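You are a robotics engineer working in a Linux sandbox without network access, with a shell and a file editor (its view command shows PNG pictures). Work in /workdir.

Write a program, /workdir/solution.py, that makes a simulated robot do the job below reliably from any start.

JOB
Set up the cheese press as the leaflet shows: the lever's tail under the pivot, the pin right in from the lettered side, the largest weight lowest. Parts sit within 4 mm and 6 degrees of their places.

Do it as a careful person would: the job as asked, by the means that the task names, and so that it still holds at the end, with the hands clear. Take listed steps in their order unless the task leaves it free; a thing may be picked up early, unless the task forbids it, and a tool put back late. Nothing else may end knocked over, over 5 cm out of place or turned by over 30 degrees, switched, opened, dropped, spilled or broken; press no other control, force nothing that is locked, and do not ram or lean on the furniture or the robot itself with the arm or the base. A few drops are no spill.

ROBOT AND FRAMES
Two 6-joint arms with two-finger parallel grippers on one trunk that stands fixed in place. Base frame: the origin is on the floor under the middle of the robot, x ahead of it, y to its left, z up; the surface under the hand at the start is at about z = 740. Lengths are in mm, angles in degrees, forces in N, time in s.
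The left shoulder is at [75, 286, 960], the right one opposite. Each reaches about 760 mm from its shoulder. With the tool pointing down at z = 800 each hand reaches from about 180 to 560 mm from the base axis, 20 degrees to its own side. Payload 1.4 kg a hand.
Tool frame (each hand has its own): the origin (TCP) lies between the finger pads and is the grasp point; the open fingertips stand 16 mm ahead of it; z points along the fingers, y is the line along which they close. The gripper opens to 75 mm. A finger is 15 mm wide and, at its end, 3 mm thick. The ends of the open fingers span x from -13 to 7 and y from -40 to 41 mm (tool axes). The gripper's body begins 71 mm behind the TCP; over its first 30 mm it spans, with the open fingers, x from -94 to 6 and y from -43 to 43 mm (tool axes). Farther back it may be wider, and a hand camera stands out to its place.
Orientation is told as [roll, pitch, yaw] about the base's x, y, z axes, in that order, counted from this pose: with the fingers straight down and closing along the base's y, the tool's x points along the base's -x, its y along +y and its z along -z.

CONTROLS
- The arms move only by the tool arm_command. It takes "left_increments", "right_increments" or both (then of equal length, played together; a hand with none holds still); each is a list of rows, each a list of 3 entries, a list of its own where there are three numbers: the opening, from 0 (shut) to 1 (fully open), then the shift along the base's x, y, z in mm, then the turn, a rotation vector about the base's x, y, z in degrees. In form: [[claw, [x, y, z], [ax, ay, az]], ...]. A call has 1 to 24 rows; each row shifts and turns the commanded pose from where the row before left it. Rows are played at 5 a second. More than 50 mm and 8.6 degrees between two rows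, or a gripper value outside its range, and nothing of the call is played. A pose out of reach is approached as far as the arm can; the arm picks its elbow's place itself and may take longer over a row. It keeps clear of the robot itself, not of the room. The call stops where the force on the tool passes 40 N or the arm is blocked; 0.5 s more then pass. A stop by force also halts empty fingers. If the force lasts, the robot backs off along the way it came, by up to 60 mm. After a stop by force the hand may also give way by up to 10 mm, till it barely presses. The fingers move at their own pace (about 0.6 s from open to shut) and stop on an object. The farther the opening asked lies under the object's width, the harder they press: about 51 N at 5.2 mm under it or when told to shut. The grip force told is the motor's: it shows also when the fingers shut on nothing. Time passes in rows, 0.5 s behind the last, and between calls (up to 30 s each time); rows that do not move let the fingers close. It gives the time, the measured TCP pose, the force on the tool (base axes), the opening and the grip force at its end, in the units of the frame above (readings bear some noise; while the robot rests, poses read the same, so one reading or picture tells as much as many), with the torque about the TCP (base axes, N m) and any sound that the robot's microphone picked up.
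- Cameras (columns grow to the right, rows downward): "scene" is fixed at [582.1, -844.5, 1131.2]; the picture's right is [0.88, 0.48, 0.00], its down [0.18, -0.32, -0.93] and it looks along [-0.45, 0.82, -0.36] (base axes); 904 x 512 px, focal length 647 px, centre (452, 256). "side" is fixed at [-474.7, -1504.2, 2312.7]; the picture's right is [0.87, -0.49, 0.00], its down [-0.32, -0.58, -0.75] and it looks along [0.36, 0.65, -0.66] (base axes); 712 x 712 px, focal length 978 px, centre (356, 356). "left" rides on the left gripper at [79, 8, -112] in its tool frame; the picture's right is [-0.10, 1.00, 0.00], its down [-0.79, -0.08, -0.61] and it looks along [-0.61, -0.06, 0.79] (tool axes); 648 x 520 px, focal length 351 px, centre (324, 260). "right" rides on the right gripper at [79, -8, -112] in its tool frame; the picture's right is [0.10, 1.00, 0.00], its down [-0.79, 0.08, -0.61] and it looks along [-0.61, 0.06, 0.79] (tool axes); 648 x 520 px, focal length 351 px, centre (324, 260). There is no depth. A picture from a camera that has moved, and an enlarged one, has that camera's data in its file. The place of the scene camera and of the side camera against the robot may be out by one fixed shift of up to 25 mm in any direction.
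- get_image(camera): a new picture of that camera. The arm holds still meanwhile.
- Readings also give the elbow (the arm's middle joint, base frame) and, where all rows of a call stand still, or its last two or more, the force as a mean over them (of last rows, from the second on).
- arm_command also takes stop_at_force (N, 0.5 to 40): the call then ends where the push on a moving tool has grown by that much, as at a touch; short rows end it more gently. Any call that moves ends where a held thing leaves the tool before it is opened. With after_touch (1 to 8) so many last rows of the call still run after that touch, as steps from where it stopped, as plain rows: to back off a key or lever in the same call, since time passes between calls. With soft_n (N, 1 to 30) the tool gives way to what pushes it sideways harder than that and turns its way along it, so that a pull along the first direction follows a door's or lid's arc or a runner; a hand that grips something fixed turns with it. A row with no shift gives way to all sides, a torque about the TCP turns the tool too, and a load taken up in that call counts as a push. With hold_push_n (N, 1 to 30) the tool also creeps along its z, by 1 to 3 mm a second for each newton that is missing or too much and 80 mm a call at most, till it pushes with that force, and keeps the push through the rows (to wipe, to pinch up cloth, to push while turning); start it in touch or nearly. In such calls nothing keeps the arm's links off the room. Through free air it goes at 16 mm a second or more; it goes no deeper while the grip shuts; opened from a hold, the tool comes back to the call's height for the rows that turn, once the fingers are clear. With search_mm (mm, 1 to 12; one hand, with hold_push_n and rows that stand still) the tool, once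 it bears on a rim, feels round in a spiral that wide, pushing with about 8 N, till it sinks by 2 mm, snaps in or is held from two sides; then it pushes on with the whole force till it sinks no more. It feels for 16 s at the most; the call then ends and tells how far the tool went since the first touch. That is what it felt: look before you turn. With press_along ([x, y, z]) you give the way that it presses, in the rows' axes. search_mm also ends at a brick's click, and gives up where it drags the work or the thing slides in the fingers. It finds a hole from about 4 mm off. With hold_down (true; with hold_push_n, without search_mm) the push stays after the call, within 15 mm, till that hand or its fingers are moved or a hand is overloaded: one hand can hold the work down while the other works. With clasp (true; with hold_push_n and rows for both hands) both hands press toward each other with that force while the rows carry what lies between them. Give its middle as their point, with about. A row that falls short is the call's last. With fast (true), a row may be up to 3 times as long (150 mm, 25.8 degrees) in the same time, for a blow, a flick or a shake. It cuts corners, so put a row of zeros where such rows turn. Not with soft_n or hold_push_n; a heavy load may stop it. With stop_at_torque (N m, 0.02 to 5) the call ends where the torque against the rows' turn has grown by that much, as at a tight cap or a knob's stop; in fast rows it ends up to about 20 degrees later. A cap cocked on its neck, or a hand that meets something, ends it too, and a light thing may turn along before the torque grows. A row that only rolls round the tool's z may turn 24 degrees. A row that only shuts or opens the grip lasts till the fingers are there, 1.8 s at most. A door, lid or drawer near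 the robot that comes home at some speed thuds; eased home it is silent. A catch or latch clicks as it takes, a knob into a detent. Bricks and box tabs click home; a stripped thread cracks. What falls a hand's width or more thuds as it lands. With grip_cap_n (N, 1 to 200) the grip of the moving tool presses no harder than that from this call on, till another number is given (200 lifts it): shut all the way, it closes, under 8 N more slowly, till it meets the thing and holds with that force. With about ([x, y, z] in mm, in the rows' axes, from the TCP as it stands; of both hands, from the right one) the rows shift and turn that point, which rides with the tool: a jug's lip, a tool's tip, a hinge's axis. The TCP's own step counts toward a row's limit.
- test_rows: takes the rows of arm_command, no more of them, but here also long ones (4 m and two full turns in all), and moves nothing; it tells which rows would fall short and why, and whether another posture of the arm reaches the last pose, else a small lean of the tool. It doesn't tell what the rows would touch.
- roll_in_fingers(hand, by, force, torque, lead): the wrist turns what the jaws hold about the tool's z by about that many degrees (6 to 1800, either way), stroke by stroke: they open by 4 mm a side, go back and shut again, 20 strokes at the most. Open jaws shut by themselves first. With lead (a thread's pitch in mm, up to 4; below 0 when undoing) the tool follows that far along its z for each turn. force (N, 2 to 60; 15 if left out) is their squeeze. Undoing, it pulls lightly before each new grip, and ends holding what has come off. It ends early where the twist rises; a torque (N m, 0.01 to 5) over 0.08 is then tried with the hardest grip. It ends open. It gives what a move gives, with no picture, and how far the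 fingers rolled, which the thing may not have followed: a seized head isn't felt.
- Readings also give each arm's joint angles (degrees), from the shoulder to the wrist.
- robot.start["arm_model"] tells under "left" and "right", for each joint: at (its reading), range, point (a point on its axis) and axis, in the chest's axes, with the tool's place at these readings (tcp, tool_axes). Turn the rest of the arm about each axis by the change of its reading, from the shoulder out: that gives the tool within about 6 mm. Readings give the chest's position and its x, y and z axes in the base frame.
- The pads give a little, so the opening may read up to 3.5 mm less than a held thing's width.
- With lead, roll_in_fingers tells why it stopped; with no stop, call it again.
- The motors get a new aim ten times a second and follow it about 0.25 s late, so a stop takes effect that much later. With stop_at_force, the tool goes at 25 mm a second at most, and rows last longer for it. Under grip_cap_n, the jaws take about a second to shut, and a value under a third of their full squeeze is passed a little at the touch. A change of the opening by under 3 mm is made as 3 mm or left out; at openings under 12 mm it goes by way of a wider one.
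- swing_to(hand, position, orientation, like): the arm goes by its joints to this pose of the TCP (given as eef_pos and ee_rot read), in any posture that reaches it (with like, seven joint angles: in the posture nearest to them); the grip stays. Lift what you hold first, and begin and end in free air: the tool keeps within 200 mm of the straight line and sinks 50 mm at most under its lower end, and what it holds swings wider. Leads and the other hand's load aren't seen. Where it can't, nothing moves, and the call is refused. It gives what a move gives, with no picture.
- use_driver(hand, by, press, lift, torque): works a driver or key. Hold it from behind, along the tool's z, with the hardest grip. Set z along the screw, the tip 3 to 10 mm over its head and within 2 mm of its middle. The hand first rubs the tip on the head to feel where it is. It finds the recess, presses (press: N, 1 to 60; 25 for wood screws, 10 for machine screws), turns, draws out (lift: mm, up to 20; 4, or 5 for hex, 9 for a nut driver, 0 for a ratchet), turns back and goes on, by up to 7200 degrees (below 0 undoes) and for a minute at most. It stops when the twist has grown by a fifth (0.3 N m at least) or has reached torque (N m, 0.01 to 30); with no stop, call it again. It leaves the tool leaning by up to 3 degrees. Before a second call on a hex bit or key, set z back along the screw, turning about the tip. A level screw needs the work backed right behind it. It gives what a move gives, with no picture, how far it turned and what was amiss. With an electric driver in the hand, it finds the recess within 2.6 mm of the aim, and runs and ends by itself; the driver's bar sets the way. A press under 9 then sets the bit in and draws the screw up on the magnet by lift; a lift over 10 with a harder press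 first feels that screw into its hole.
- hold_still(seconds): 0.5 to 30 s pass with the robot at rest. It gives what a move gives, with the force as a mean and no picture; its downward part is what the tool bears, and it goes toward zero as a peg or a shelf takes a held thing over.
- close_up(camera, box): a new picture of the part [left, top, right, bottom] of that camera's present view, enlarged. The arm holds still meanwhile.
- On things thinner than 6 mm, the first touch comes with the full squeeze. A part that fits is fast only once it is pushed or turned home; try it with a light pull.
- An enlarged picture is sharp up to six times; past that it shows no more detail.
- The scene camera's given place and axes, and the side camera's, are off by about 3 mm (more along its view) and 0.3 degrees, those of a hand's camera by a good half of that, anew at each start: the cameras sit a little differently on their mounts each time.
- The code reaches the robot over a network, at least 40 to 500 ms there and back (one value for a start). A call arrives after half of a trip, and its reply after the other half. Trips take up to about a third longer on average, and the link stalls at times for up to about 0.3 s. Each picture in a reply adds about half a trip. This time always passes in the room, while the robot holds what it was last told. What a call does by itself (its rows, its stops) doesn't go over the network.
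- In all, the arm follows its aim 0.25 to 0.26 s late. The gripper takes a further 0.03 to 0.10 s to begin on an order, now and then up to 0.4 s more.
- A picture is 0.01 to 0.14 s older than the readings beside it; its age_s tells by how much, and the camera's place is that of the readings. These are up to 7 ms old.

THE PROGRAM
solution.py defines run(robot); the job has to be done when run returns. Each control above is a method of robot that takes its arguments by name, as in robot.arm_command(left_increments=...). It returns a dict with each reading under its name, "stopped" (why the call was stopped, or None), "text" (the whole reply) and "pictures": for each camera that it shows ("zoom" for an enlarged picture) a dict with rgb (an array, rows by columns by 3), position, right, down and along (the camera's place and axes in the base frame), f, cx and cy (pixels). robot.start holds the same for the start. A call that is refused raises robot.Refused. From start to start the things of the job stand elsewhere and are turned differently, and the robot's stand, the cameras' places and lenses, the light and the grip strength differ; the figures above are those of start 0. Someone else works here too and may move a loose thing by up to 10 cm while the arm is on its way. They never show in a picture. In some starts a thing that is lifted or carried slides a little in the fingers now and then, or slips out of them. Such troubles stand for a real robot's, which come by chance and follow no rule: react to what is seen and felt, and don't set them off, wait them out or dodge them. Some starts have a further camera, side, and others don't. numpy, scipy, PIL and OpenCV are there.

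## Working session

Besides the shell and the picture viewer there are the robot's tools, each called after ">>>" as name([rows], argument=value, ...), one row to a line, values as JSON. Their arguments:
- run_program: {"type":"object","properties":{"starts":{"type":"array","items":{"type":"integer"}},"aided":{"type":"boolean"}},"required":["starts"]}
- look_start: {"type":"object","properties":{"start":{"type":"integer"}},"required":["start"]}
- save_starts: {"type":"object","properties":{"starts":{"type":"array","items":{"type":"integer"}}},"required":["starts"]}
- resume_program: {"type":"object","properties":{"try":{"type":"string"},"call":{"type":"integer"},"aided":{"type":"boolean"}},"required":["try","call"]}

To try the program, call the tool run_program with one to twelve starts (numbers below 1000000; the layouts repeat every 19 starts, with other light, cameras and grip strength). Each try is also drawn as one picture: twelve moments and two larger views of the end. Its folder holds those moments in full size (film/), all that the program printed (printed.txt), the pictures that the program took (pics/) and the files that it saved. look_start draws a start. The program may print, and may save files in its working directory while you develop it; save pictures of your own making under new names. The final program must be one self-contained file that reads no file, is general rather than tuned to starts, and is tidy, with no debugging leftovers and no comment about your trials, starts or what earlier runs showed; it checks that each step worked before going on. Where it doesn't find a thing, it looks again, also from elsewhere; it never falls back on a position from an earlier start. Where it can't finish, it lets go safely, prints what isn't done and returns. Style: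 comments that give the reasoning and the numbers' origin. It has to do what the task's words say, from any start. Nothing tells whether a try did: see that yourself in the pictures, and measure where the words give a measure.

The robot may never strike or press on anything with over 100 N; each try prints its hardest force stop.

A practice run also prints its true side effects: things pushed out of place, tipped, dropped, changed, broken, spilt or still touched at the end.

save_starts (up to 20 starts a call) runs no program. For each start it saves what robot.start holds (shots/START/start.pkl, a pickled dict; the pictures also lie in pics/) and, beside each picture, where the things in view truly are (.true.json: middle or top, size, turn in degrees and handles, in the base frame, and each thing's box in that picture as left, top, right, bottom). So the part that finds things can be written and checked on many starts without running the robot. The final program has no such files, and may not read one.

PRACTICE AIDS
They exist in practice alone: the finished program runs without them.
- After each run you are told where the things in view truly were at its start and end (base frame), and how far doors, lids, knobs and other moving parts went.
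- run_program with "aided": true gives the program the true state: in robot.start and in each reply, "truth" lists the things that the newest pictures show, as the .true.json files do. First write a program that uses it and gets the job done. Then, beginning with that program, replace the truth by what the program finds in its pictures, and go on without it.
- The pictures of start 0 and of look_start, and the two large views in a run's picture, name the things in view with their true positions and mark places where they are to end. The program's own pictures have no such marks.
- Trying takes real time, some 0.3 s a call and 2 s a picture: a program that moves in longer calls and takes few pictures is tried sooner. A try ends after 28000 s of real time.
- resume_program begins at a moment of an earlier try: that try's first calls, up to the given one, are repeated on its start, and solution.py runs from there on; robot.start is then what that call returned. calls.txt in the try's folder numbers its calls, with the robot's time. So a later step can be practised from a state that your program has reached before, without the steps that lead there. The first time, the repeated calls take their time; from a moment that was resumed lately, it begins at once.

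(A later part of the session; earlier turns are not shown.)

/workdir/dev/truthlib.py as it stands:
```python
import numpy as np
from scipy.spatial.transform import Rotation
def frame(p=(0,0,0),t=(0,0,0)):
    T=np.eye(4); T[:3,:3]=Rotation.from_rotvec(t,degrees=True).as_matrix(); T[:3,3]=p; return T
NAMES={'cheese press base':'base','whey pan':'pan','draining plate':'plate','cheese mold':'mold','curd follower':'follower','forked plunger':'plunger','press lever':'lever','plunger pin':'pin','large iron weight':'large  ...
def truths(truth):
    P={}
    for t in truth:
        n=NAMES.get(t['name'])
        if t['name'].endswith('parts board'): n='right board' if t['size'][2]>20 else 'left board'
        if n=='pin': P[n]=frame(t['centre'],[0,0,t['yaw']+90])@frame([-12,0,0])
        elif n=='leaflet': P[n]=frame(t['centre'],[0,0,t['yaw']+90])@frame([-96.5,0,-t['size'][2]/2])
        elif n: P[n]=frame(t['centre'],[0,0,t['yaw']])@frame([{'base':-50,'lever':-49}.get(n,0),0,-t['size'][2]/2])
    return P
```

```bash
cd /workdir; cat src/f_world.py src/i_arm.py; cat dev/drops.py
```

```text
# ------------------------------------------------------------------------------- finding and tracking

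class World(Belief):
    """Finds the things in pictures and follows them."""
    GOOD = 0.5      # true fits mostly have a quality over 0.6, chance fits under 0.4
    SURE = 0.35     # the worth of one very good fit of a whole thing, or of two fair ones

    def solids(self, view, skip):
        """All that may stand in the way, in camera axes."""
        camera = inv(self.pose(view.camera))
        solids = [(SHAPES[name], camera @ self.pose(name), 0.5) for name in self.things() if name != skip]
        for hand in HANDS:
            joints, opening = self.posture[hand]
            solids.append((Balls(self.chains[hand].balls(joints)), camera, 5))
            if hand != skip:
                solids.append((hand_shape(opening), camera @ self.pose(hand), 1 if hand in view.camera else 4))
        return solids + [(TRUNK, camera @ self.chest, 5)]

    def fit(self, view, name):
        pose, rows = self.relative(name, view.camera)
        cov = rows @ self.cov @ rows.T + spread(0.5, 0.4)
        return Fit(view, name, pose, cov, self.solids(view, name))

    def study(self, view):
        """Correct the belief from a picture; gives the fits of all things that should show in it.

        The plainest things go first: they correct the camera and so narrow the search for the rest.
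        """
        self.assume(view.posture)
        camera = inv(self.pose(view.camera))
        lengths = {name: Outline(view, SHAPES[name], camera @ self.pose(name), self.solids(view, name), 60).length
                   for name in self.things()}
        names = [name for name in sorted(lengths, key=lengths.get, reverse=True) if lengths[name] > Fit.LEAST]
        fits = {}
        for name in names + names:
            if name not in fits or not fits[name].taken and any(fit.taken for fit in fits.values()):
                fits[name] = fit = self.fit(view, name)
                fit.taken = fit.quality > self.GOOD and self.observe(fit)
        return fits

    def floor(self, points):
        """Height of what lies under these points: table, parts board or the press's board."""
        heights = np.full(points.shape[:-1], TABLE)
        for name, (x0, x1, y, z) in FLOORS.items():
            if name in self.mean:
                local = apply(inv(self.pose(name)), points)
                heights[(local[..., 0] > x0) & (local[..., 0] < x1) & (abs(local[..., 1]) < y)] = TABLE + z
        return heights

    def uncovered(self, view, name, height):
        """1 where the picture shows the level at this height, 0 where something known is in the way."""
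        camera = self.pose(view.camera)
        pixels = np.stack(np.meshgrid(*(np.arange(2, size, 5) for size in view.size)), -1)
        rays = np.dstack([(pixels - view.centre) / view.focal, np.ones(pixels.shape[:2])])
        depths = (camera[2, 3] - height) / np.maximum(-rays @ camera[2, :3], 0.05)
        covered = hidden((rays * depths[..., None]).reshape(-1, 3), np.zeros(3), self.solids(view, name))
        return cv2.resize(np.float32(~covered).reshape(depths.shape), tuple(view.size))

    def candidates(self, view, name, search):
        """Sweep the thing over a part of the table; gives the few poses that the picture supports best."""
        shape, camera, rests = SHAPES[name], inv(self.pose(view.camera)), search.rests
        step = np.clip(shape.radius / 11, 2.5, 14)
        grid = np.meshgrid(*(spaced(a, b, step) for a, b in zip(*search.area)), TABLE + search.level)
        places = np.stack(grid, -1).reshape(-1, 3)
        if name not in (*FLOORS, 'leaflet'):
            places[:, 2] = np.maximum(places[:, 2], self.floor(places))
        mask = self.uncovered(view, name, TABLE + search.level + 12 + apply(rests[0], shape.paint)[:, 2].mean())
        tint, found = np.dstack([view.colour(name) * mask, mask]), []
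        around = np.vstack([circle(r * shape.radius, 0, 0.7 * shape.radius) for r in (0.2, 0.7)]) + Z * 10
        places = places[sum(view.read(tint, view.project(apply(camera, places + side))[:, None])[:, 0, 0] for side in around) > 0]
        if not len(places):
            return [], step
        origins, cells = apply(camera, places), places[:, :2] // max(120, 1.5 * shape.radius) @ [1, 100]
        for rest in rests:
            turned = frame(turn=camera[:3, :3]) @ rest
            skin = origins[:, None] + apply(turned, thinned(shape.paint, 16))
            coloured, seen = view.read(tint, view.project(skin)).mean(1).T
            likely = (seen > 0.25) & (coloured > 0.5 * seen)
            for cell in np.unique(cells[likely]):
                chosen = np.flatnonzero((cells == cell) & likely)
                middle = origins[chosen[norm(origins[chosen] - origins[chosen].mean(0)).argmin()]]
                outline = Outline(view, shape, frame(middle) @ turned, count=120)
                if outline.length > Fit.LEAST:
                    pixels = view.project(origins[chosen, None] + outline.points - middle)
                    scores = outline.edge_score(pixels, 0.7 * step * view.focal / norm(middle), mask)
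                    scores = scores * np.sqrt(outline.share) + 0.3 * coloured[chosen] / seen[chosen]
                    found += [(scores[i], frame(places[chosen[i]]) @ rest) for i in np.argsort(-scores)[:3]]
        poses = []
        for _, pose in sorted(found, key=lambda entry: -entry[0])[:60]:
            corners = thinned(shape.skin, 8)
            if all(norm(apply(pose, corners) - apply(other, corners)).mean() > 3 * step for other in poses):
                poses.append(pose)
        return poses[:4], step

    def find(self, name, views, searches, least=0.0, sweeps=None):
        """Search the pictures (or so many of them) for a thing, and enter it where all agree best, if well enough."""
        best, posture = None, self.posture
        for search, view in ((search, view) for search in searches for view in views[:sweeps]):
            self.assume(view.posture)
            poses, step = self.candidates(view, name, search)
            for pose in poses:
                twin, (height, tilt) = self.copy(), search.doubt
                twin.set(name, pose, spread([100, 100, height], [tilt, tilt, 8]))
                # Where it lies in the picture is known to a step, however far off the camera may be.
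                twin.constrain(name, view.camera, twin.relative(name, view.camera)[0], [step, step, 3 * step], 90)
                merit = twin.support(view, name, 0.3, first=True)
                if merit:
                    merit += sum(twin.support(other, name, 0.15) for other in views if other is not view)
                # A search with more freedom always fits a little better, so it has to do clearly better.
                if merit > least * (1.4 if best and search is not winner else 1):
                    best, least, winner = twin, merit, search
            if best and least > self.SURE:
                break
        if best:
            vars(self).update(vars(best))
        self.assume(posture)
        return best is not None

    def support(self, view, name, least, first=False):
        """Take in what a picture shows of one thing, if at least this share of it; gives how much that is worth."""
        self.assume(view.posture)
        fit = self.fit(view, name)
        taken = fit.quality > self.GOOD and fit.share > least and (not first or fit.telling()) and self.observe(fit)
        return (fit.quality - self.GOOD) * fit.share if taken else 0


# Poses in which a thing may rest, the standard deviations of its height and tilt from them, the corners of
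# the area to sweep, and the height over the table of what it rests on, if that is no board.
Search = namedtuple('Search', 'rests doubt area level')
EVERYWHERE = ((120, -640), (760, 640))
# The turns by which a tall part falls over.  The lever then lies on its side, or on an edge and its collar.
FALLS = {'mold': [90 * X], 'plunger': [90 * X, 90 * Y], 'lever': [82 * X, -82 * X]}


def rests(name, tips=(0 * X,), step=None):
    """The thing tipped by each of these turns and set on a floor, at yaws that move its rim by a search step."""
    shape, upright = SHAPES[name], not np.any(tips)
    period = 360 if not upright else 1 if name in ROUND else 180 if name == 'plunger' or 'board' in name else 360
    yaws = np.arange(0, period, step or np.clip(600 / shape.radius, 3, 10))
    poses = [spin(yaw) @ frame(turn=tip) for tip in tips for yaw in yaws]
    return [raised(pose, -apply(pose, shape.skin)[:, 2].min()) for pose in poses]


def searches(name, doubt=(2, 2), area=EVERYWHERE, level=0):
    """The ways in which a thing may lie, the likeliest first: on its foot, fallen over, or propped up."""
    found = [Search(rests(name), doubt, area, level)]
    if name in FALLS:
        found.append(Search(rests(name, FALLS[name]), np.hypot(doubt, (4, 5)), area, level))
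    if name in ROUND:
        found.append(Search(rests(name, [12 * X, 24 * X, 36 * X], 30), np.hypot(doubt, (6, 7)), area, level))
    return found


# ------------------------------------------------------------------------------------------ motion

class Arm:
    """Moves one arm.

    The tool rests some millimetres off its aim and strays by about half a millimetre with each move.
    So every move is a change from the present readings, and a fine one is repeated until it is good.
    """
    QUICK, GENTLE = 34.0, 6.0   # greatest steps of a row, in mm; 5.5 mm count as a degree, as in a row's limits

    def __init__(self, robot, world, hand):
        self.robot, self.world, self.hand = robot, world, hand
        self.opening = 75.0     # what the fingers are told
        self.gripped = 0.0      # what they read when they took hold of a part
        self.force = ORIGIN     # on the tool, as last read

    def gap(self):
        return self.world.posture[self.hand][1]

    def holds(self):
        """Whether the fingers still stand about as far apart as when they took hold."""
        return self.gap() > 0.8 * self.gripped - 1.5

    def send(self, steps, **options):
        rows = [[self.opening / 75, step[:3].tolist(), step[3:].tolist()] for step in np.array(steps)]
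        try:
            reply = self.robot.arm_command(**{self.hand + '_increments': rows}, **options)
        except self.robot.Refused as refusal:
            raise Failure(f'the {self.hand} arm refuses to move ({refusal})')
        short = any('out of reach' in key for key in reply)
        if short:
            self.recall(reply)
        self.world.assume(self.world.posture_of(reply))
        self.force = np.array(reply[self.hand + '_wrist_force'])
        if short or reply['stopped']:
            raise Failure(f"the {self.hand} arm stopped short ({reply['stopped'] or 'out of reach'})")
        if not self.holds():
            raise Failure(f'the {self.hand} hand has lost its hold')

    def recall(self, reply):
        """Bring an aim that is out of reach back to the tool; otherwise each later call would end at its first row."""
        place, turn, joints = (list(reply[self.hand + key]) for key in ('_eef_pos', '_ee_rot', '_joint angles'))
        try:
            reply.update(self.robot.swing_to(hand=self.hand, position=place, orientation=turn, like=joints))
        except self.robot.Refused as refusal:
            print(f'The {self.hand} arm stays at its limit: {refusal}')

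    def follow(self, legs, pace):
        """Go along lines of joint readings, easing in and out of each, and let the arm come to rest."""
        def steps_of(joints):
            tools = self.world.chains[self.hand].tool(joints)
            return np.array([difference(a, b) for a, b in zip(tools, tools[1:])])

        calls = [[]]
        for leg in legs:
            steps = steps_of(leg)
            rows = np.pi / 2 * len(steps) * max(norm(steps[:, :3]).max(), 5.5 * norm(steps[:, 3:]).max()) / pace
            pieces = int(rows // 19) + 1    # a call has 24 rows at the most
            eased = (1 - np.cos(np.linspace(0, np.pi, int(rows / pieces) + 3))) / 2
            for piece in range(pieces if rows > 0.01 else 0):
                shares = (piece + eased) / pieces * len(steps)
                if len(calls[-1]) + len(eased) > 22:
                    calls.append([])
                calls[-1].extend(steps_of(np.transpose([np.interp(shares, range(len(leg)), joint) for joint in leg.T])))
        calls[-1].extend(np.zeros((2, 6)))
        for steps in calls:
            self.send(steps)

    def travel(self, way):
        self.follow([np.linspace(a, b, 5) for a, b in zip(way, way[1:])], self.QUICK)

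    def glide(self, tool):
        """Move the tool gently in a straight line, as far as the joints allow."""
        chain = self.world.chains[self.hand]
        line = np.array([between(self.world.pose(self.hand), tool, share) for share in np.linspace(0, 1, 7)])
        self.follow([self.world.joints_for(self.hand, line)[0].clip(chain.low + 1, chain.high - 1)], self.GENTLE)

    def lower(self):
        """Go straight down until what is held touches something."""
        with suppress(Failure):
            self.send([np.r_[-15 * Z, ORIGIN]] * 24, stop_at_force=10)

    def grip(self, opening):
        """Move the fingers; gives the opening that they come to."""
        self.opening, self.gripped = opening, 0.0
        self.send(np.zeros((4, 6)))
        return self.gap()



# ---- dev only: let parts fall during their first lift, to practise the recovery
_DROPS = ['plunger', 'lever', 'pin']; _RND = np.random.default_rng()
def _arm_drop(s, name):
    if s.held and s.close and name in _DROPS and not s.station(name) and not trapped(s.world, name): _DROPS.remove(name); _S['drop'] = name
_wrap(Job, 'back_off', _arm_drop, None)
_send = Arm.send
def _send_drop(s, steps, **o):
    name = _S.pop('drop', None)
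    if not name: return _send(s, steps, **o)
    steps = np.array(steps); h = _RND.uniform(22, 44); k = int(np.searchsorted(np.cumsum(steps[:, 2]), h)) + 1
    rows = [[0, st[:3].tolist(), st[3:].tolist()] for st in steps[:k]]
    side = _RND.normal(size=3) * [3, 3, 0]
    rows += [[min(1, (s.gripped + 7) / 75), side.tolist(), [0, 0, 0]]] * 2 + [[min(1, (s.gripped + 7) / 75), [0, 0, 0], [0, 0, 0]]] * 2 + [[0, [0, 0, 0], [0, 0, 0]]] * 3
    rep = s.robot.arm_command(**{s.hand + '_increments': rows[:24]}); s.world.assume(s.world.posture_of(rep))
    _log('DROPPED', name, 'at %.0f' % h, 'gap', s.gap(), rep['stopped'])
    raise Failure('dev drop')
Arm.send = _send_drop
_LIMIT, _SECONDS = 300, 6000
```

```bash
cd /workdir; cat dev/hooks.py; cat dev/lg.py; ls runs/024_start28 runs/024_start28/film; cat runs/024_start28/printed.txt; python3 dev/lg.py 024_start28 170 215 all | cut -c1-220
```

```text
# ---- development hooks (not part of the final program)
import pickle as _pk, time as _tm, sys as _sy
_sy.path.insert(0, '/workdir/dev')
from truthlib import truths as _truths
np.set_printoptions(suppress=True, precision=1, linewidth=200)
_LIMIT, _SECONDS = 260, 5000
_LOG = open('log.txt', 'w'); _REC = open('rec.pkl', 'wb'); _T0 = _tm.time(); _S = {'t': 0, 'n': 0, 'truth': {}, 'pic': None, 'calls': 0}
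def _log(*a): print('%4.0f %5.1f c%d' % (_tm.time() - _T0, _S['t'], _S['calls']), *a, file=_LOG, flush=True)
def _rec(*a): _pk.dump(a, _REC); _REC.flush()
class _Robot:
    def __init__(s, r, start=None): s.r = r; s.start = start or r.start; s.Refused = r.Refused; _rec('start', {k: v for k, v in s.start.items()})
    def __getattr__(s, k):
        def call(**kw):
            rep = getattr(s.r, k)(**kw); _S['t'] = rep.get('t', _S['t']); _S['calls'] += 1
            if 'truth' in rep: _S['truth'].update(_truths(rep['truth']))
            if rep.get('pictures'):
                p = dict(list(rep['pictures'].values())[0]); p['rgb'] = cv2.imencode('.png', p['rgb'])[1]; _S['n'] += 1
                _rec('pic', _S['n'], kw, p, dict(_S['truth']))
            else:
                _rec('call', k, kw, {a: b for a, b in rep.items() if a not in ('pictures', 'truth')})
                if rep['stopped'] or any('out of reach' in a for a in rep): _log('STOP', rep['stopped'], [(a, rep[a]) for a in rep if 'reach' in a or 'eef_pos' in a or 'wrist_force' in a])
            _S['rep'] = rep if not rep.get('pictures') else _S.get('rep')
            return rep
        return call
def _state(w): return {k: getattr(w, k) for k in ('mean', 'parent', 'slot', 'cov', 'posture')}
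def _wrap(cls, name, before=None, after=None):
    f = getattr(cls, name)
    def g(s, *a, **k):
        x = before(s, *a, **k) if before else None
        try: r = f(s, *a, **k)
        except Failure as e: _log('FAIL in', name, e); raise
        if after: after(s, r, x, *a, **k)
        return r
    setattr(cls, name, g)
def _short(n): return n.split()[0][:5] + ('B' if 'board' in n else '')
def _fits(r): return ' '.join(f"{_short(n)}:{f.quality:.2f}{'' if f.taken else '!'}" for n, f in r.items())
_wrap(Job, 'look', lambda s, *a: _rec('state', _S['n'] + 1, _state(s.world), a), lambda s, r, x, *a: _log('look#%d' % _S['n'], s.hand[0], _fits(r)))
_wrap(Job, 'zoom', lambda s, *a: _rec('state', _S['n'] + 1, _state(s.world), a), lambda s, r, x, *a: _log('zoom#%d' % _S['n'], a[0][0], _fits(r)))
_wrap(Job, 'glance', None, lambda s, r, x, n: _log('   glanced', _vs(s, n)))
_wrap(Job, 'seen', None, lambda s, r, x, fits, n, *a: None if n in fits and fits[n].taken else _log('   wide', n, '%.1f' % np.sqrt(a[0][0, 0] if a else 36), r))
def _vs(s, name):
    T = _S['truth']
    if name not in T or 'base' not in T or 'base' not in s.world.mean: return ''
    t, e = (inv(T['base']) @ T[name])[:3, 3] - [0, 0, .5], s.world.relative(name, 'base')[0][:3, 3]
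    return 'true %s est-true %s' % (t, e - t)
def _after_step(s, r, x, name, stop, **k):
    _S['steps'] = _S.get('steps', 0) + 1
    if _S['steps'] > _LIMIT or _tm.time() - _T0 > _SECONDS: raise SystemError('dev limit')
    _log('   step', 'b' if 'least' in k else 'T' if stop.tight else 'f', 'was', x[:3], 'miss', s.miss(name, stop), 'ex %.1f' % s.excess(name, stop), 'lead', s.lead, _vs(s, name), 'F', _S['rep'].get(s.hand + '_wrist_force'))
_wrap(Job, 'step', lambda s, name, stop, **k: s.miss(name, stop), _after_step)
_wrap(Arm, 'grip', None, lambda s, r, x, o: _log(' grip', o, '->', r))
_wrap(Planner, 'choose', None, lambda s, p, x, n, *a, **k: _log('PLAN', n, p.hand, 'cost %.1f' % p.cost, 'home' if p.home else 'down %s' % p.pose[:3, 3], 'pad', apply(p.grip.pose, PAD), 'lean %.0f' % np.degrees(np.arcsin(-p.grip.pose[2, 0]))))
_wrap(Planner, 'way', None, None)
_wrap(World, 'find', None, lambda s, r, x, n, *a, **k: _log('find', n, r, (s.pose(n)[:3, 3], 'tilt %.0f' % tilt_of(s.pose(n))) if r else '', _S['truth'][n][:3, 3] if n in _S['truth'] else ''))
_wrap(Job, 'take', lambda s, n, **k: _log('== take', n), None)
_wrap(Job, 'locate', lambda s, n, **k: _log('== locate', n), None)
_wrap(Job, 'back_off', None, None)
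_wrap(Job, 'push_on', lambda s, n: _log('== push', n, s.station(n)), lambda s, r, x, n: _log('   LEFT', n, _vs(s, n)))
_wrap(Job, 'retreat', lambda s, n, r, *a: _log('   retreat', *a), None)
_wrap(Job, 'undone', None, lambda s, r, x: [_log('FINAL', n, _vs(s, n)) for n in s.done] + [_log('UNDONE', r)])
_wrap(Job, 'bring', lambda s, n, **k: _log('== bring', n), lambda s, r, x, n, **k: _log('   LEFT', n, _vs(s, n)))
_wrap(Job, 'accept', lambda s, n: _log('   HOME', n, _vs(s, n), 'turn', rotvec(s.world.relative(n, 'base')[0])), None)
_run = run
def run(robot):
    try: _run(_Robot(robot))
    except Exception:
        import traceback; _log('CRASH', traceback.format_exc()); print('CRASH')
    finally: _log('END')

def _restore(robot):
    """dev only: rebuild the Job from an earlier try's record (dev/res.txt lists: run call)"""
    def records(run):
        out = []
        with open(f'/workdir/runs/{run}/rec.pkl', 'rb') as f:
            while True:
                try: out.append(_pk.load(f))
                except (EOFError, _pk.UnpicklingError): return out
    best = None
    for line in open('/workdir/dev/res.txt'):
        run, call = line.split()[:2]; call = int(call); R = records(run); start = R[0][1]
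        n = start.get('_calls', 0); state = rep = None; T = {}; pics = start.get('_pics', 0)
        for r in R:
            if r[0] in ('call', 'pic'):
                if n == call: break
                n += 1
                if r[0] == 'call': rep = r[3]
                else: T = r[4]; pics = r[1]
            if r[0] == 'state': state = r[2]
        if state is None: state = next(r[2] for r in R if r[0] == 'state')
        rests = start.get('_rests') or {k: next(r[2] for r in R if r[0] == 'state')['mean'][k] for k in RESTS}
        d = abs(rep['t'] - robot.start.get('t', rep['t'])) + sum(norm(np.subtract(rep[k], robot.start[k])) for k in ('left_eef_pos', 'right_eef_pos'))
        if best is None or d < best[0]: best = d, run, call, start, state, rep, T, pics, rests, line.split()[2:]
    d, run, call, start, state, rep, T, pics, rests, words = best
    now = robot.start; start = dict(start, _calls=call, _pics=pics, _rests=rests); _S.update(calls=call, n=pics, truth=dict(T), rep=rep)
    job = Job(_Robot(robot, start)); w = job.world; job.planner.fixtures += [(RESTS[k], p) for k, p in rests.items()]; vars(w).update(copy.deepcopy(state)); w.assume(w.posture_of(now))
    job.done = list(ORDER[:[n.split()[0] for n in ORDER].index(words[0])])
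    for name in job.done: w.attach(name, SUPPORTS[name])
    job.hand = max(HANDS, key=lambda h: norm(w.pose(h)[:3, 3] - job.lookout(h, *job.PARKING)[:3, 3])); job.parked = HANDS.keys() - {job.hand}
    for h in HANDS: job.arms[h].opening = now[h + '_opening']
    _log('RESUMED', run, call, 'mismatch %.1f' % d, job.hand, job.done)
    return job
def run(robot):
    try:
        if 'arm_model' in robot.start and robot.start['t'] < 1: _run(_Robot(robot))
        else: _go(_restore(robot))
    except Exception:
        import traceback; _log('CRASH', traceback.format_exc()); print('CRASH')
    finally: _log('END')
def _go(job): job.work(); job.withdraw(); print(job.undone())
_fault = fault
def fault(world, name):
    r = _fault(world, name)
    if 0.8 < r < 8:
        stop = route_home(world, name)[-1]; pose = inv(stop.pose @ frame((stop.slack @ abs(stop.out) - 1.3) * stop.out)) @ world.pose(name)
        _log('   fault', name, '%.2f' % r, apply(pose, stop.point) - stop.point, rotvec(pose))
    return r
_print = print
def print(*a, **k):
    if k: return _print(*a, **k)
    _log('PRINT', *a)
    if str(a[0]).startswith(('Not done', 'The cheese', 'CRASH', '[')): _print(*a)
"""lg.py RUN_startN c0 c1 [all]: compact log"""
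import sys,re
prev=''
for l in open(f'/workdir/runs/{sys.argv[1]}/log.txt'):
    w=l.split()
    if len(w)<4 or not re.fullmatch(r'c\d+',w[2]): continue
    if not int(sys.argv[2])<=int(w[2][1:])<=int(sys.argv[3]): continue
    if len(sys.argv)<5 and ('look#' in l or 'zoom#' in l or 'PRINT' in l): continue
    s=' '.join(w[3:]).replace('[ ','[').replace(' ]',']').replace('est-true','e').replace('step ','').replace('. ',' ').replace('.]',']')
    s=re.sub(r' was \[[^]]*\]','',s)
    if s!=prev and 'FAIL in' not in s or 'FAIL in take' in s and s!=prev and '== take' not in prev: print(w[2],s[:165])
    prev=s
runs/024_start28:
calls.txt
film
film.png
log.txt
pics
printed.txt
rec.pkl
solution.py

runs/024_start28/film:
00_0s.png
01_27s.png
02_48s.png
03_94s.png
04_115s.png
05_150s.png
06_178s.png
07_229s.png
08_271s.png
09_345s.png
10_430s.png
11_530s.png
Not done: plunger, lever, pin, large weight, medium weight, small weight
c170 look#75 r base:0.55 pan:0.79 mold:0.66 plate:0.76 follo:0.65 leafl:0.95 leftB:0.64
c170 T miss [-0.6 0.4 -0.5 -0.1 -0.3 0.2] ex -0.7 lead [-3.2 0.3 -2.5] true [1.9 -0.5 76] e [-0.7 1.2 -0.1] F [5.3, 2.9, 7.2]
c171 grip 52 -> 52.0
c171 LEFT follower true [0.9 -0.4 76] e [0.3 1.2 -0.1]
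c173 look#76 r base:0.58 mold:0.73 plate:0.75 follo:0.75 pan:0.90 leafl:0.92 leftB:0.60 lever:0.00!
c174 zoom#77 s base:0.61 pan:0.84 mold:0.81 plate:0.74 leftB:0.66 follo:0.66 lever:0.79
c174 glanced true [0.9 -0.4 76] e [0.4 0.9 0.3]
c174 HOME follower true [0.9 -0.4 76] e [0.4 0.9 0.3] turn [-0.2 -0.1 104.5]
c174 == take plunger
c174 PLAN plunger right cost 0.6 home pad [0 0 57] lean 22
c176 look#78 r plung:0.70 leafl:0.73 rightB:0.93 holde:0.81 base:0.76 small:0.83
c178 look#79 r plung:0.74 rightB:0.93 leafl:0.76 small:0.82 holde:0.81 base:0.75
c180 look#80 r plung:0.78 rightB:0.93 small:0.81 holde:0.79 leafl:0.79 base:0.73
c181 grip 0 -> 33.5
c182 DROPPED plunger at 34 gap 0.0 None
c182 PRINT plunger: dev drop
c183 == locate plunger
c184 look#81 r plung:0.11! leafl:0.75 rightB:0.92 holde:0.76 base:0.76 small:0.80
c184 find plunger False [602 -345 719]
c186 look#82 r leafl:0.81 base:0.73 rightB:0.91 plung:0.13! pan:0.82 large:0.87 plate:0.68 mold:0.80 follo:0.70 mediu:0.86 holde:0.81 small:0.77
c186 find plunger True (array([570.8, -319.8, 753.2]), 'tilt 82') [602 -345 719]
c186 == take plunger
c186 FAIL in take no hand can reach the plunger and bring it on
c186 PRINT plunger: no hand can reach the plunger and bring it on
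c188 look#83 r base:0.74 leafl:0.79 pan:0.82 rightB:0.91 plate:0.65 mold:0.77 plung:0.64 follo:0.67 large:0.86 mediu:0.84 holde:0.79 small:0.79 leftB:0.73
c189 zoom#84 s plung:0.63 rightB:0.64 holde:0.77 small:0.73 mediu:0.75 leafl:0.85!
c189 glanced true [359.6 156 -21] e [-25.2 -29.3 32.5]
c189 == take plunger
c189 FAIL in take no hand can reach the plunger and bring it on
c189 PRINT plunger: no hand can reach the plunger and bring it on
c191 look#85 r base:0.76 leafl:0.81 rightB:0.91 pan:0.81 plate:0.68 mold:0.76 plung:0.64 follo:0.70 large:0.87 mediu:0.83 holde:0.82 small:0.77 leftB:0.76
c192 zoom#86 s plung:0.66 rightB:0.59 holde:0.77 small:0.71 mediu:0.75 leafl:0.85!
c192 glanced true [359.6 156 -21] e [-25.2 -29.1 32.4]
c192 == take plunger
c192 FAIL in take no hand can reach the plunger and bring it on
c192 PRINT plunger: no hand can reach the plunger and bring it on
c194 look#87 r base:0.75 leafl:0.81 rightB:0.92 pan:0.81 plate:0.67 mold:0.76 plung:0.62 follo:0.70 large:0.87 mediu:0.84 holde:0.80 small:0.80 leftB:0.77
c195 zoom#88 s plung:0.66 rightB:0.62 holde:0.76 small:0.74 mediu:0.74 leafl:0.84!
c195 glanced true [359.6 156 -21] e [-25.2 -29.2 32.4]
c195 == take plunger
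c195 FAIL in take no hand can reach the plunger and bring it on
c195 PRINT plunger: no hand can reach the plunger and bring it on
c197 look#89 r base:0.73 leafl:0.80 pan:0.81 rightB:0.91 plate:0.66 mold:0.77 plung:0.62 follo:0.66 large:0.85 mediu:0.84 holde:0.81 small:0.77 leftB:0.72
c198 zoom#90 s plung:0.66 rightB:0.65 holde:0.77 small:0.74 mediu:0.75 leafl:0.82!
c198 glanced true [359.6 156 -21] e [-25.3 -29.2 32.3]
c198 == take plunger
c198 FAIL in take no hand can reach the plunger and bring it on
c198 PRINT plunger: no hand can reach the plunger and bring it on
c200 look#91 r base:0.75 leafl:0.81 rightB:0.92 pan:0.82 plate:0.67 mold:0.79 plung:0.68 follo:0.69 large:0.87 mediu:0.85 holde:0.80 small:0.77 leftB:0.70
c201 zoom#92 s plung:0.66 rightB:0.64 holde:0.77 small:0.74 mediu:0.75 leafl:0.84!
c201 glanced true [359.6 156 -21] e [-25.3 -29.2 32.3]
c201 == take plunger
c201 FAIL in take no hand can reach the plunger and bring it on
c201 PRINT plunger: no hand can reach the plunger and bring it on
c203 look#93 r base:0.76 leafl:0.80 pan:0.82 rightB:0.92 plate:0.67 mold:0.78 plung:0.65 follo:0.68 large:0.85 mediu:0.86 holde:0.81 small:0.77 leftB:0.77
c204 zoom#94 s plung:0.66 rightB:0.65 holde:0.77 small:0.75 mediu:0.75 leafl:0.84!
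c204 glanced true [359.6 156 -21] e [-25.3 -29.1 32.3]
c204 == take plunger
c204 FAIL in take no hand can reach the plunger and bring it on
c204 PRINT plunger: no hand can reach the plunger and bring it on
c206 look#95 r base:0.75 leafl:0.80 rightB:0.91 pan:0.82 plate:0.66 mold:0.80 plung:0.66 follo:0.68 large:0.85 mediu:0.86 holde:0.82 small:0.78 leftB:0.74
c207 zoom#96 s plung:0.66 rightB:0.65 holde:0.77 small:0.76 mediu:0.75 leafl:0.82!
c207 glanced true [359.6 156 -21] e [-25.3 -29.1 32.3]
c207 == take plunger
c207 FAIL in take no hand can reach the plunger and bring it on
c207 PRINT plunger: no hand can reach the plunger and bring it on
c209 look#97 r base:0.75 leafl:0.81 pan:0.82 rightB:0.91 plate:0.65 mold:0.81 plung:0.65 follo:0.69 large:0.86 mediu:0.84 holde:0.82 small:0.78 leftB:0.74
c210 zoom#98 s plung:0.66 rightB:0.61 holde:0.77 small:0.76 mediu:0.75 leafl:0.85!
c210 glanced true [359.6 156 -21] e [-25.4 -29.1 32.3]
c210 == take plunger
c210 FAIL in take no hand can reach the plunger and bring it on
c210 PRINT plunger: no hand can reach the plunger and bring it on
c210 PRINT Giving up: the plunger would not go to its place
c212 look#99 r base:0.76 leafl:0.81 rightB:0.91 pan:0.82 plate:0.69 mold:0.80 plung:0.64 follo:0.69 large:0.86 mediu:0.84 holde:0.83 small:0.78 leftB:0.77
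c213 zoom#100 s plung:0.66 rightB:0.63 holde:0.77 small:0.76 mediu:0.75 leafl:0.84!
c213 glanced true [359.6 156 -21] e [-25.5 -29.1 32.3]
c215 zoom#101 s base:0.63 pan:0.81 mold:0.79 leftB:0.66 plate:0.75 follo:0.67 lever:0.83
c215 glanced true [0.9 -0.4 31] e [-0.7 0.4 0.1]
c215 FINAL pan true [1.9 -0.5 22] e [-1.3 0.7 -0.3]
c215 FINAL plate true [1.9 -1.5 26] e [-0.9 1 -0.3]
c215 FINAL mold true [0.9 -0.4 31] e [-0.7 0.4 0.1]
c215 FINAL follower true [0.9 -0.4 76] e [-0.5 0.5 -0]
c215 UNDONE ['plunger', 'lever', 'pin', 'large weight', 'medium weight', 'small weight']
c215 PRINT Not done: plunger, lever, pin, large weight, medium weight, small weight
c215 END
```

```bash
cd /workdir; cat dev/dv.py; cat dev/raw.py; cat dev/t54.py; cat dev/t64.py; cat dev/t68.py
```

```text
from core import *
import pickle,time,sys
from mont import mont
NAMES={'cheese press base':'base','whey pan':'pan','draining plate':'plate','cheese mold':'mold','curd follower':'follower','forked plunger':'plunger','press lever':'lever','plunger pin':'pin','large iron weight':'large weight','medium iron weight':'medium weight','small iron weight':'small weight','cheese press leaflet':'leaflet'}
def truths(truth):
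    P={}
    for t in truth:
        n=NAMES.get(t['name'])
        if t['name'].endswith('parts board'): n='right board' if t['size'][2]>20 else 'left board'
        if n=='pin': P[n]=frame(t['centre'],[0,0,t['yaw']+90])@frame([-12,0,0])
        elif n=='leaflet': P[n]=frame(t['centre'],[0,0,t['yaw']+90])@frame([-96.5,0,-t['size'][2]/2])
        elif n: P[n]=frame(t['centre'],[0,0,t['yaw']])@frame([{'base':-50,'lever':-49}.get(n,0),0,-t['size'][2]/2])
    return P
def overlay(w,view,rgb,scale=1,names=None,fits=None):
    w=w.copy(); w.assume(view.posture)
    im=cv2.resize(rgb,None,fx=scale,fy=scale,interpolation=cv2.INTER_CUBIC); cam=inv(w.pose(view.camera))
    for n in names or w.things():
        pose=fits[n].pose if fits and n in fits else cam@w.pose(n)
        o=Outline(view,solids_shape(n,view),pose,w.solids(view,n))
        for u in (view.project(o.points)+.5)*scale-.5: cv2.circle(im,(int(u[0]*16),int(u[1]*16)),10,(255,0,0),-1,cv2.LINE_AA,4)
    return im
def load(path):
    L=pickle.load(open(path,'rb')); st=L[0][1]; w=World(st); V=[]; P=truths(st['truth'])
    for e in L:
        if e[0]=='pic':
            v=View(e[1],e[3],w.posture_of(e[4])); v.rgb=e[3]['rgb']; V.append(v)
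    for e in L:
        if e[0]=='pic': P.update(truths(e[5]['truth']))
    S={}
    for c in ('right','left','scene'):
        S[c]=View(c,st['pictures'][c],w.posture_of(st)); S[c].rgb=st['pictures'][c]['rgb']
    return w,V,S,P
def records(run):
    out=[]
    with open(f'/workdir/runs/{run}/rec.pkl','rb') as f:
        while True:
            try: out.append(pickle.load(f))
            except (EOFError,pickle.UnpicklingError): return out
def at_look(R,n):
    """world as it was before look n, the view, and the truth"""
    w=World(R[0][1]); st=next(r for r in R if r[0]=='state' and r[1]==n); vars(w).update(copy.deepcopy(st[2]))
    r=next(r for r in R if r[0]=='pic' and r[1]==n); p=dict(r[3]); p['rgb']=cv2.imdecode(p['rgb'],-1)
    v=View(r[2]['camera'],p,w.posture); v.rgb=p['rgb']
    return w,v,r[4]
"""raw.py cols W RUN:n ... raw pictures"""
from dv import *
ims=[];L=[];RR={}
for a in sys.argv[3:]:
    run,n=a.split(':'); n=int(n)
    if run not in RR: RR={run:records(run)}
    r=next(r for r in RR[run] if r[0]=='pic' and r[1]==n); ims.append(cv2.imdecode(r[3]['rgb'],-1)); L.append(a[-12:])
mont(ims,int(sys.argv[1]),int(sys.argv[2]),labels=L)
"""t54.py RUN names n... : whole picture raw + overlay"""
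from dv import *
R=records(sys.argv[1]); ims=[]; L=[]; names=None if sys.argv[2]=='all' else sys.argv[2].replace('_',' ').split(',')
for n in map(int,sys.argv[3:]):
    w,v,T=at_look(R,n); w.study(v); ims+=[overlay(w,v,v.rgb,1.4 if len(sys.argv)<8 else 1,names)]; L+=[n]
mont(ims,2 if len(ims)<5 else 3,900 if len(ims)<5 else 648,labels=L)
from replay import *
r=Replay(sys.argv[1]); j=Job(r); j.go_to=lambda hand,*a,**k: j.world.assume(j.world.posture_of(r.arm_command())); j.park=lambda h: j.world.assume(j.world.posture_of(r.arm_command()))
N=sys.argv[2].replace('_',' ')
os=World.support
def support(s,view,name,least,first=False):
    if name!=N: return os(s,view,name,least,first)
    s.assume(view.posture); fit=s.fit(view,name); p=s.pose(name)[:3,3]
    m=os(s,view,name,least,first)
    if m or fit.quality>.45: print('  ' if not first else '',IDX.get(id(view)),p,'tilt %.0f'%tilt_of(s.pose(name)),'q %.2f'%fit.quality,'e %.2f a %.2f c %.2f'%(fit.edges,fit.aligned,fit.colour) if fit.quality else '','sh %.2f len %.0f m %.2f'%(fit.share,fit.length,m))
    return m
World.support=support; IDX={}
op=Job.picture
def picture(s,c): v=op(s,c); IDX[id(v)]=len(IDX)+1; return v
Job.picture=picture
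j.survey(); print(j.world.pose(N)[:3,3], r.T[N][:3,3], j.world.pose('leaflet')[:3,3],r.T.get('leaflet'))
"""t68.py part RUN... : end costs of every grip for putting the part home"""
from dv import *
np.set_printoptions(suppress=True,precision=1,linewidth=200)
def world_before(run,name):
    R=records(run); S=[r for r in R if r[0]=='state']; prev=ORDER[ORDER.index(name)-1]
    st=[r for r in S if r[2]['parent'].get(prev)==SUPPORTS[prev] and r[2]['parent'].get(name) is None]
    w=World(R[0][1]); vars(w).update(copy.deepcopy(st[0][2])); p=Planner(w); p.fixtures+=[(s,S[0][2]['mean'][n]) for n,s in RESTS.items()]
    return w,p
if __name__=='__main__':
  name=sys.argv[1].replace('_',' ')
  for run in sys.argv[2:]:
    w,p=world_before(run,name); turns,extras=liberties(name); grips=[g for g in GRIPS[name] if g.firm]
    routes=thinned(np.array([s.pose for s in route_home(w,name)]),4)@turns[:,None]
    print(run,w.pose('base')[:2,3],round(yaw_of(w.pose('base'))))
    for hand in HANDS:
        c=(p.handling(hand,name,routes,grips,opening_to_leave)+extras[:,None]).min(0); out=[]
        for i in np.argsort(c+[g.cost for g in grips])[:14]:
            g=grips[i]; cam=apply(g.pose,w.mean[hand+' camera'][:3,3]); pad=apply(g.pose,PAD)
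            if np.isfinite(c[i]): out.append('%s%.0f/%.0f:%.1f+%.1f'%('+' if g.pose[0,0]>0 else '-',pad[0],np.degrees(np.arcsin(-g.pose[2,0])),c[i],g.cost))
        print('  ',hand[0],' '.join(out))
```

```bash
cd /workdir/dev; export OMP_NUM_THREADS=1; python3 t54.py 024_start28 all 81 82 83 84
```

```text
(no output)
```

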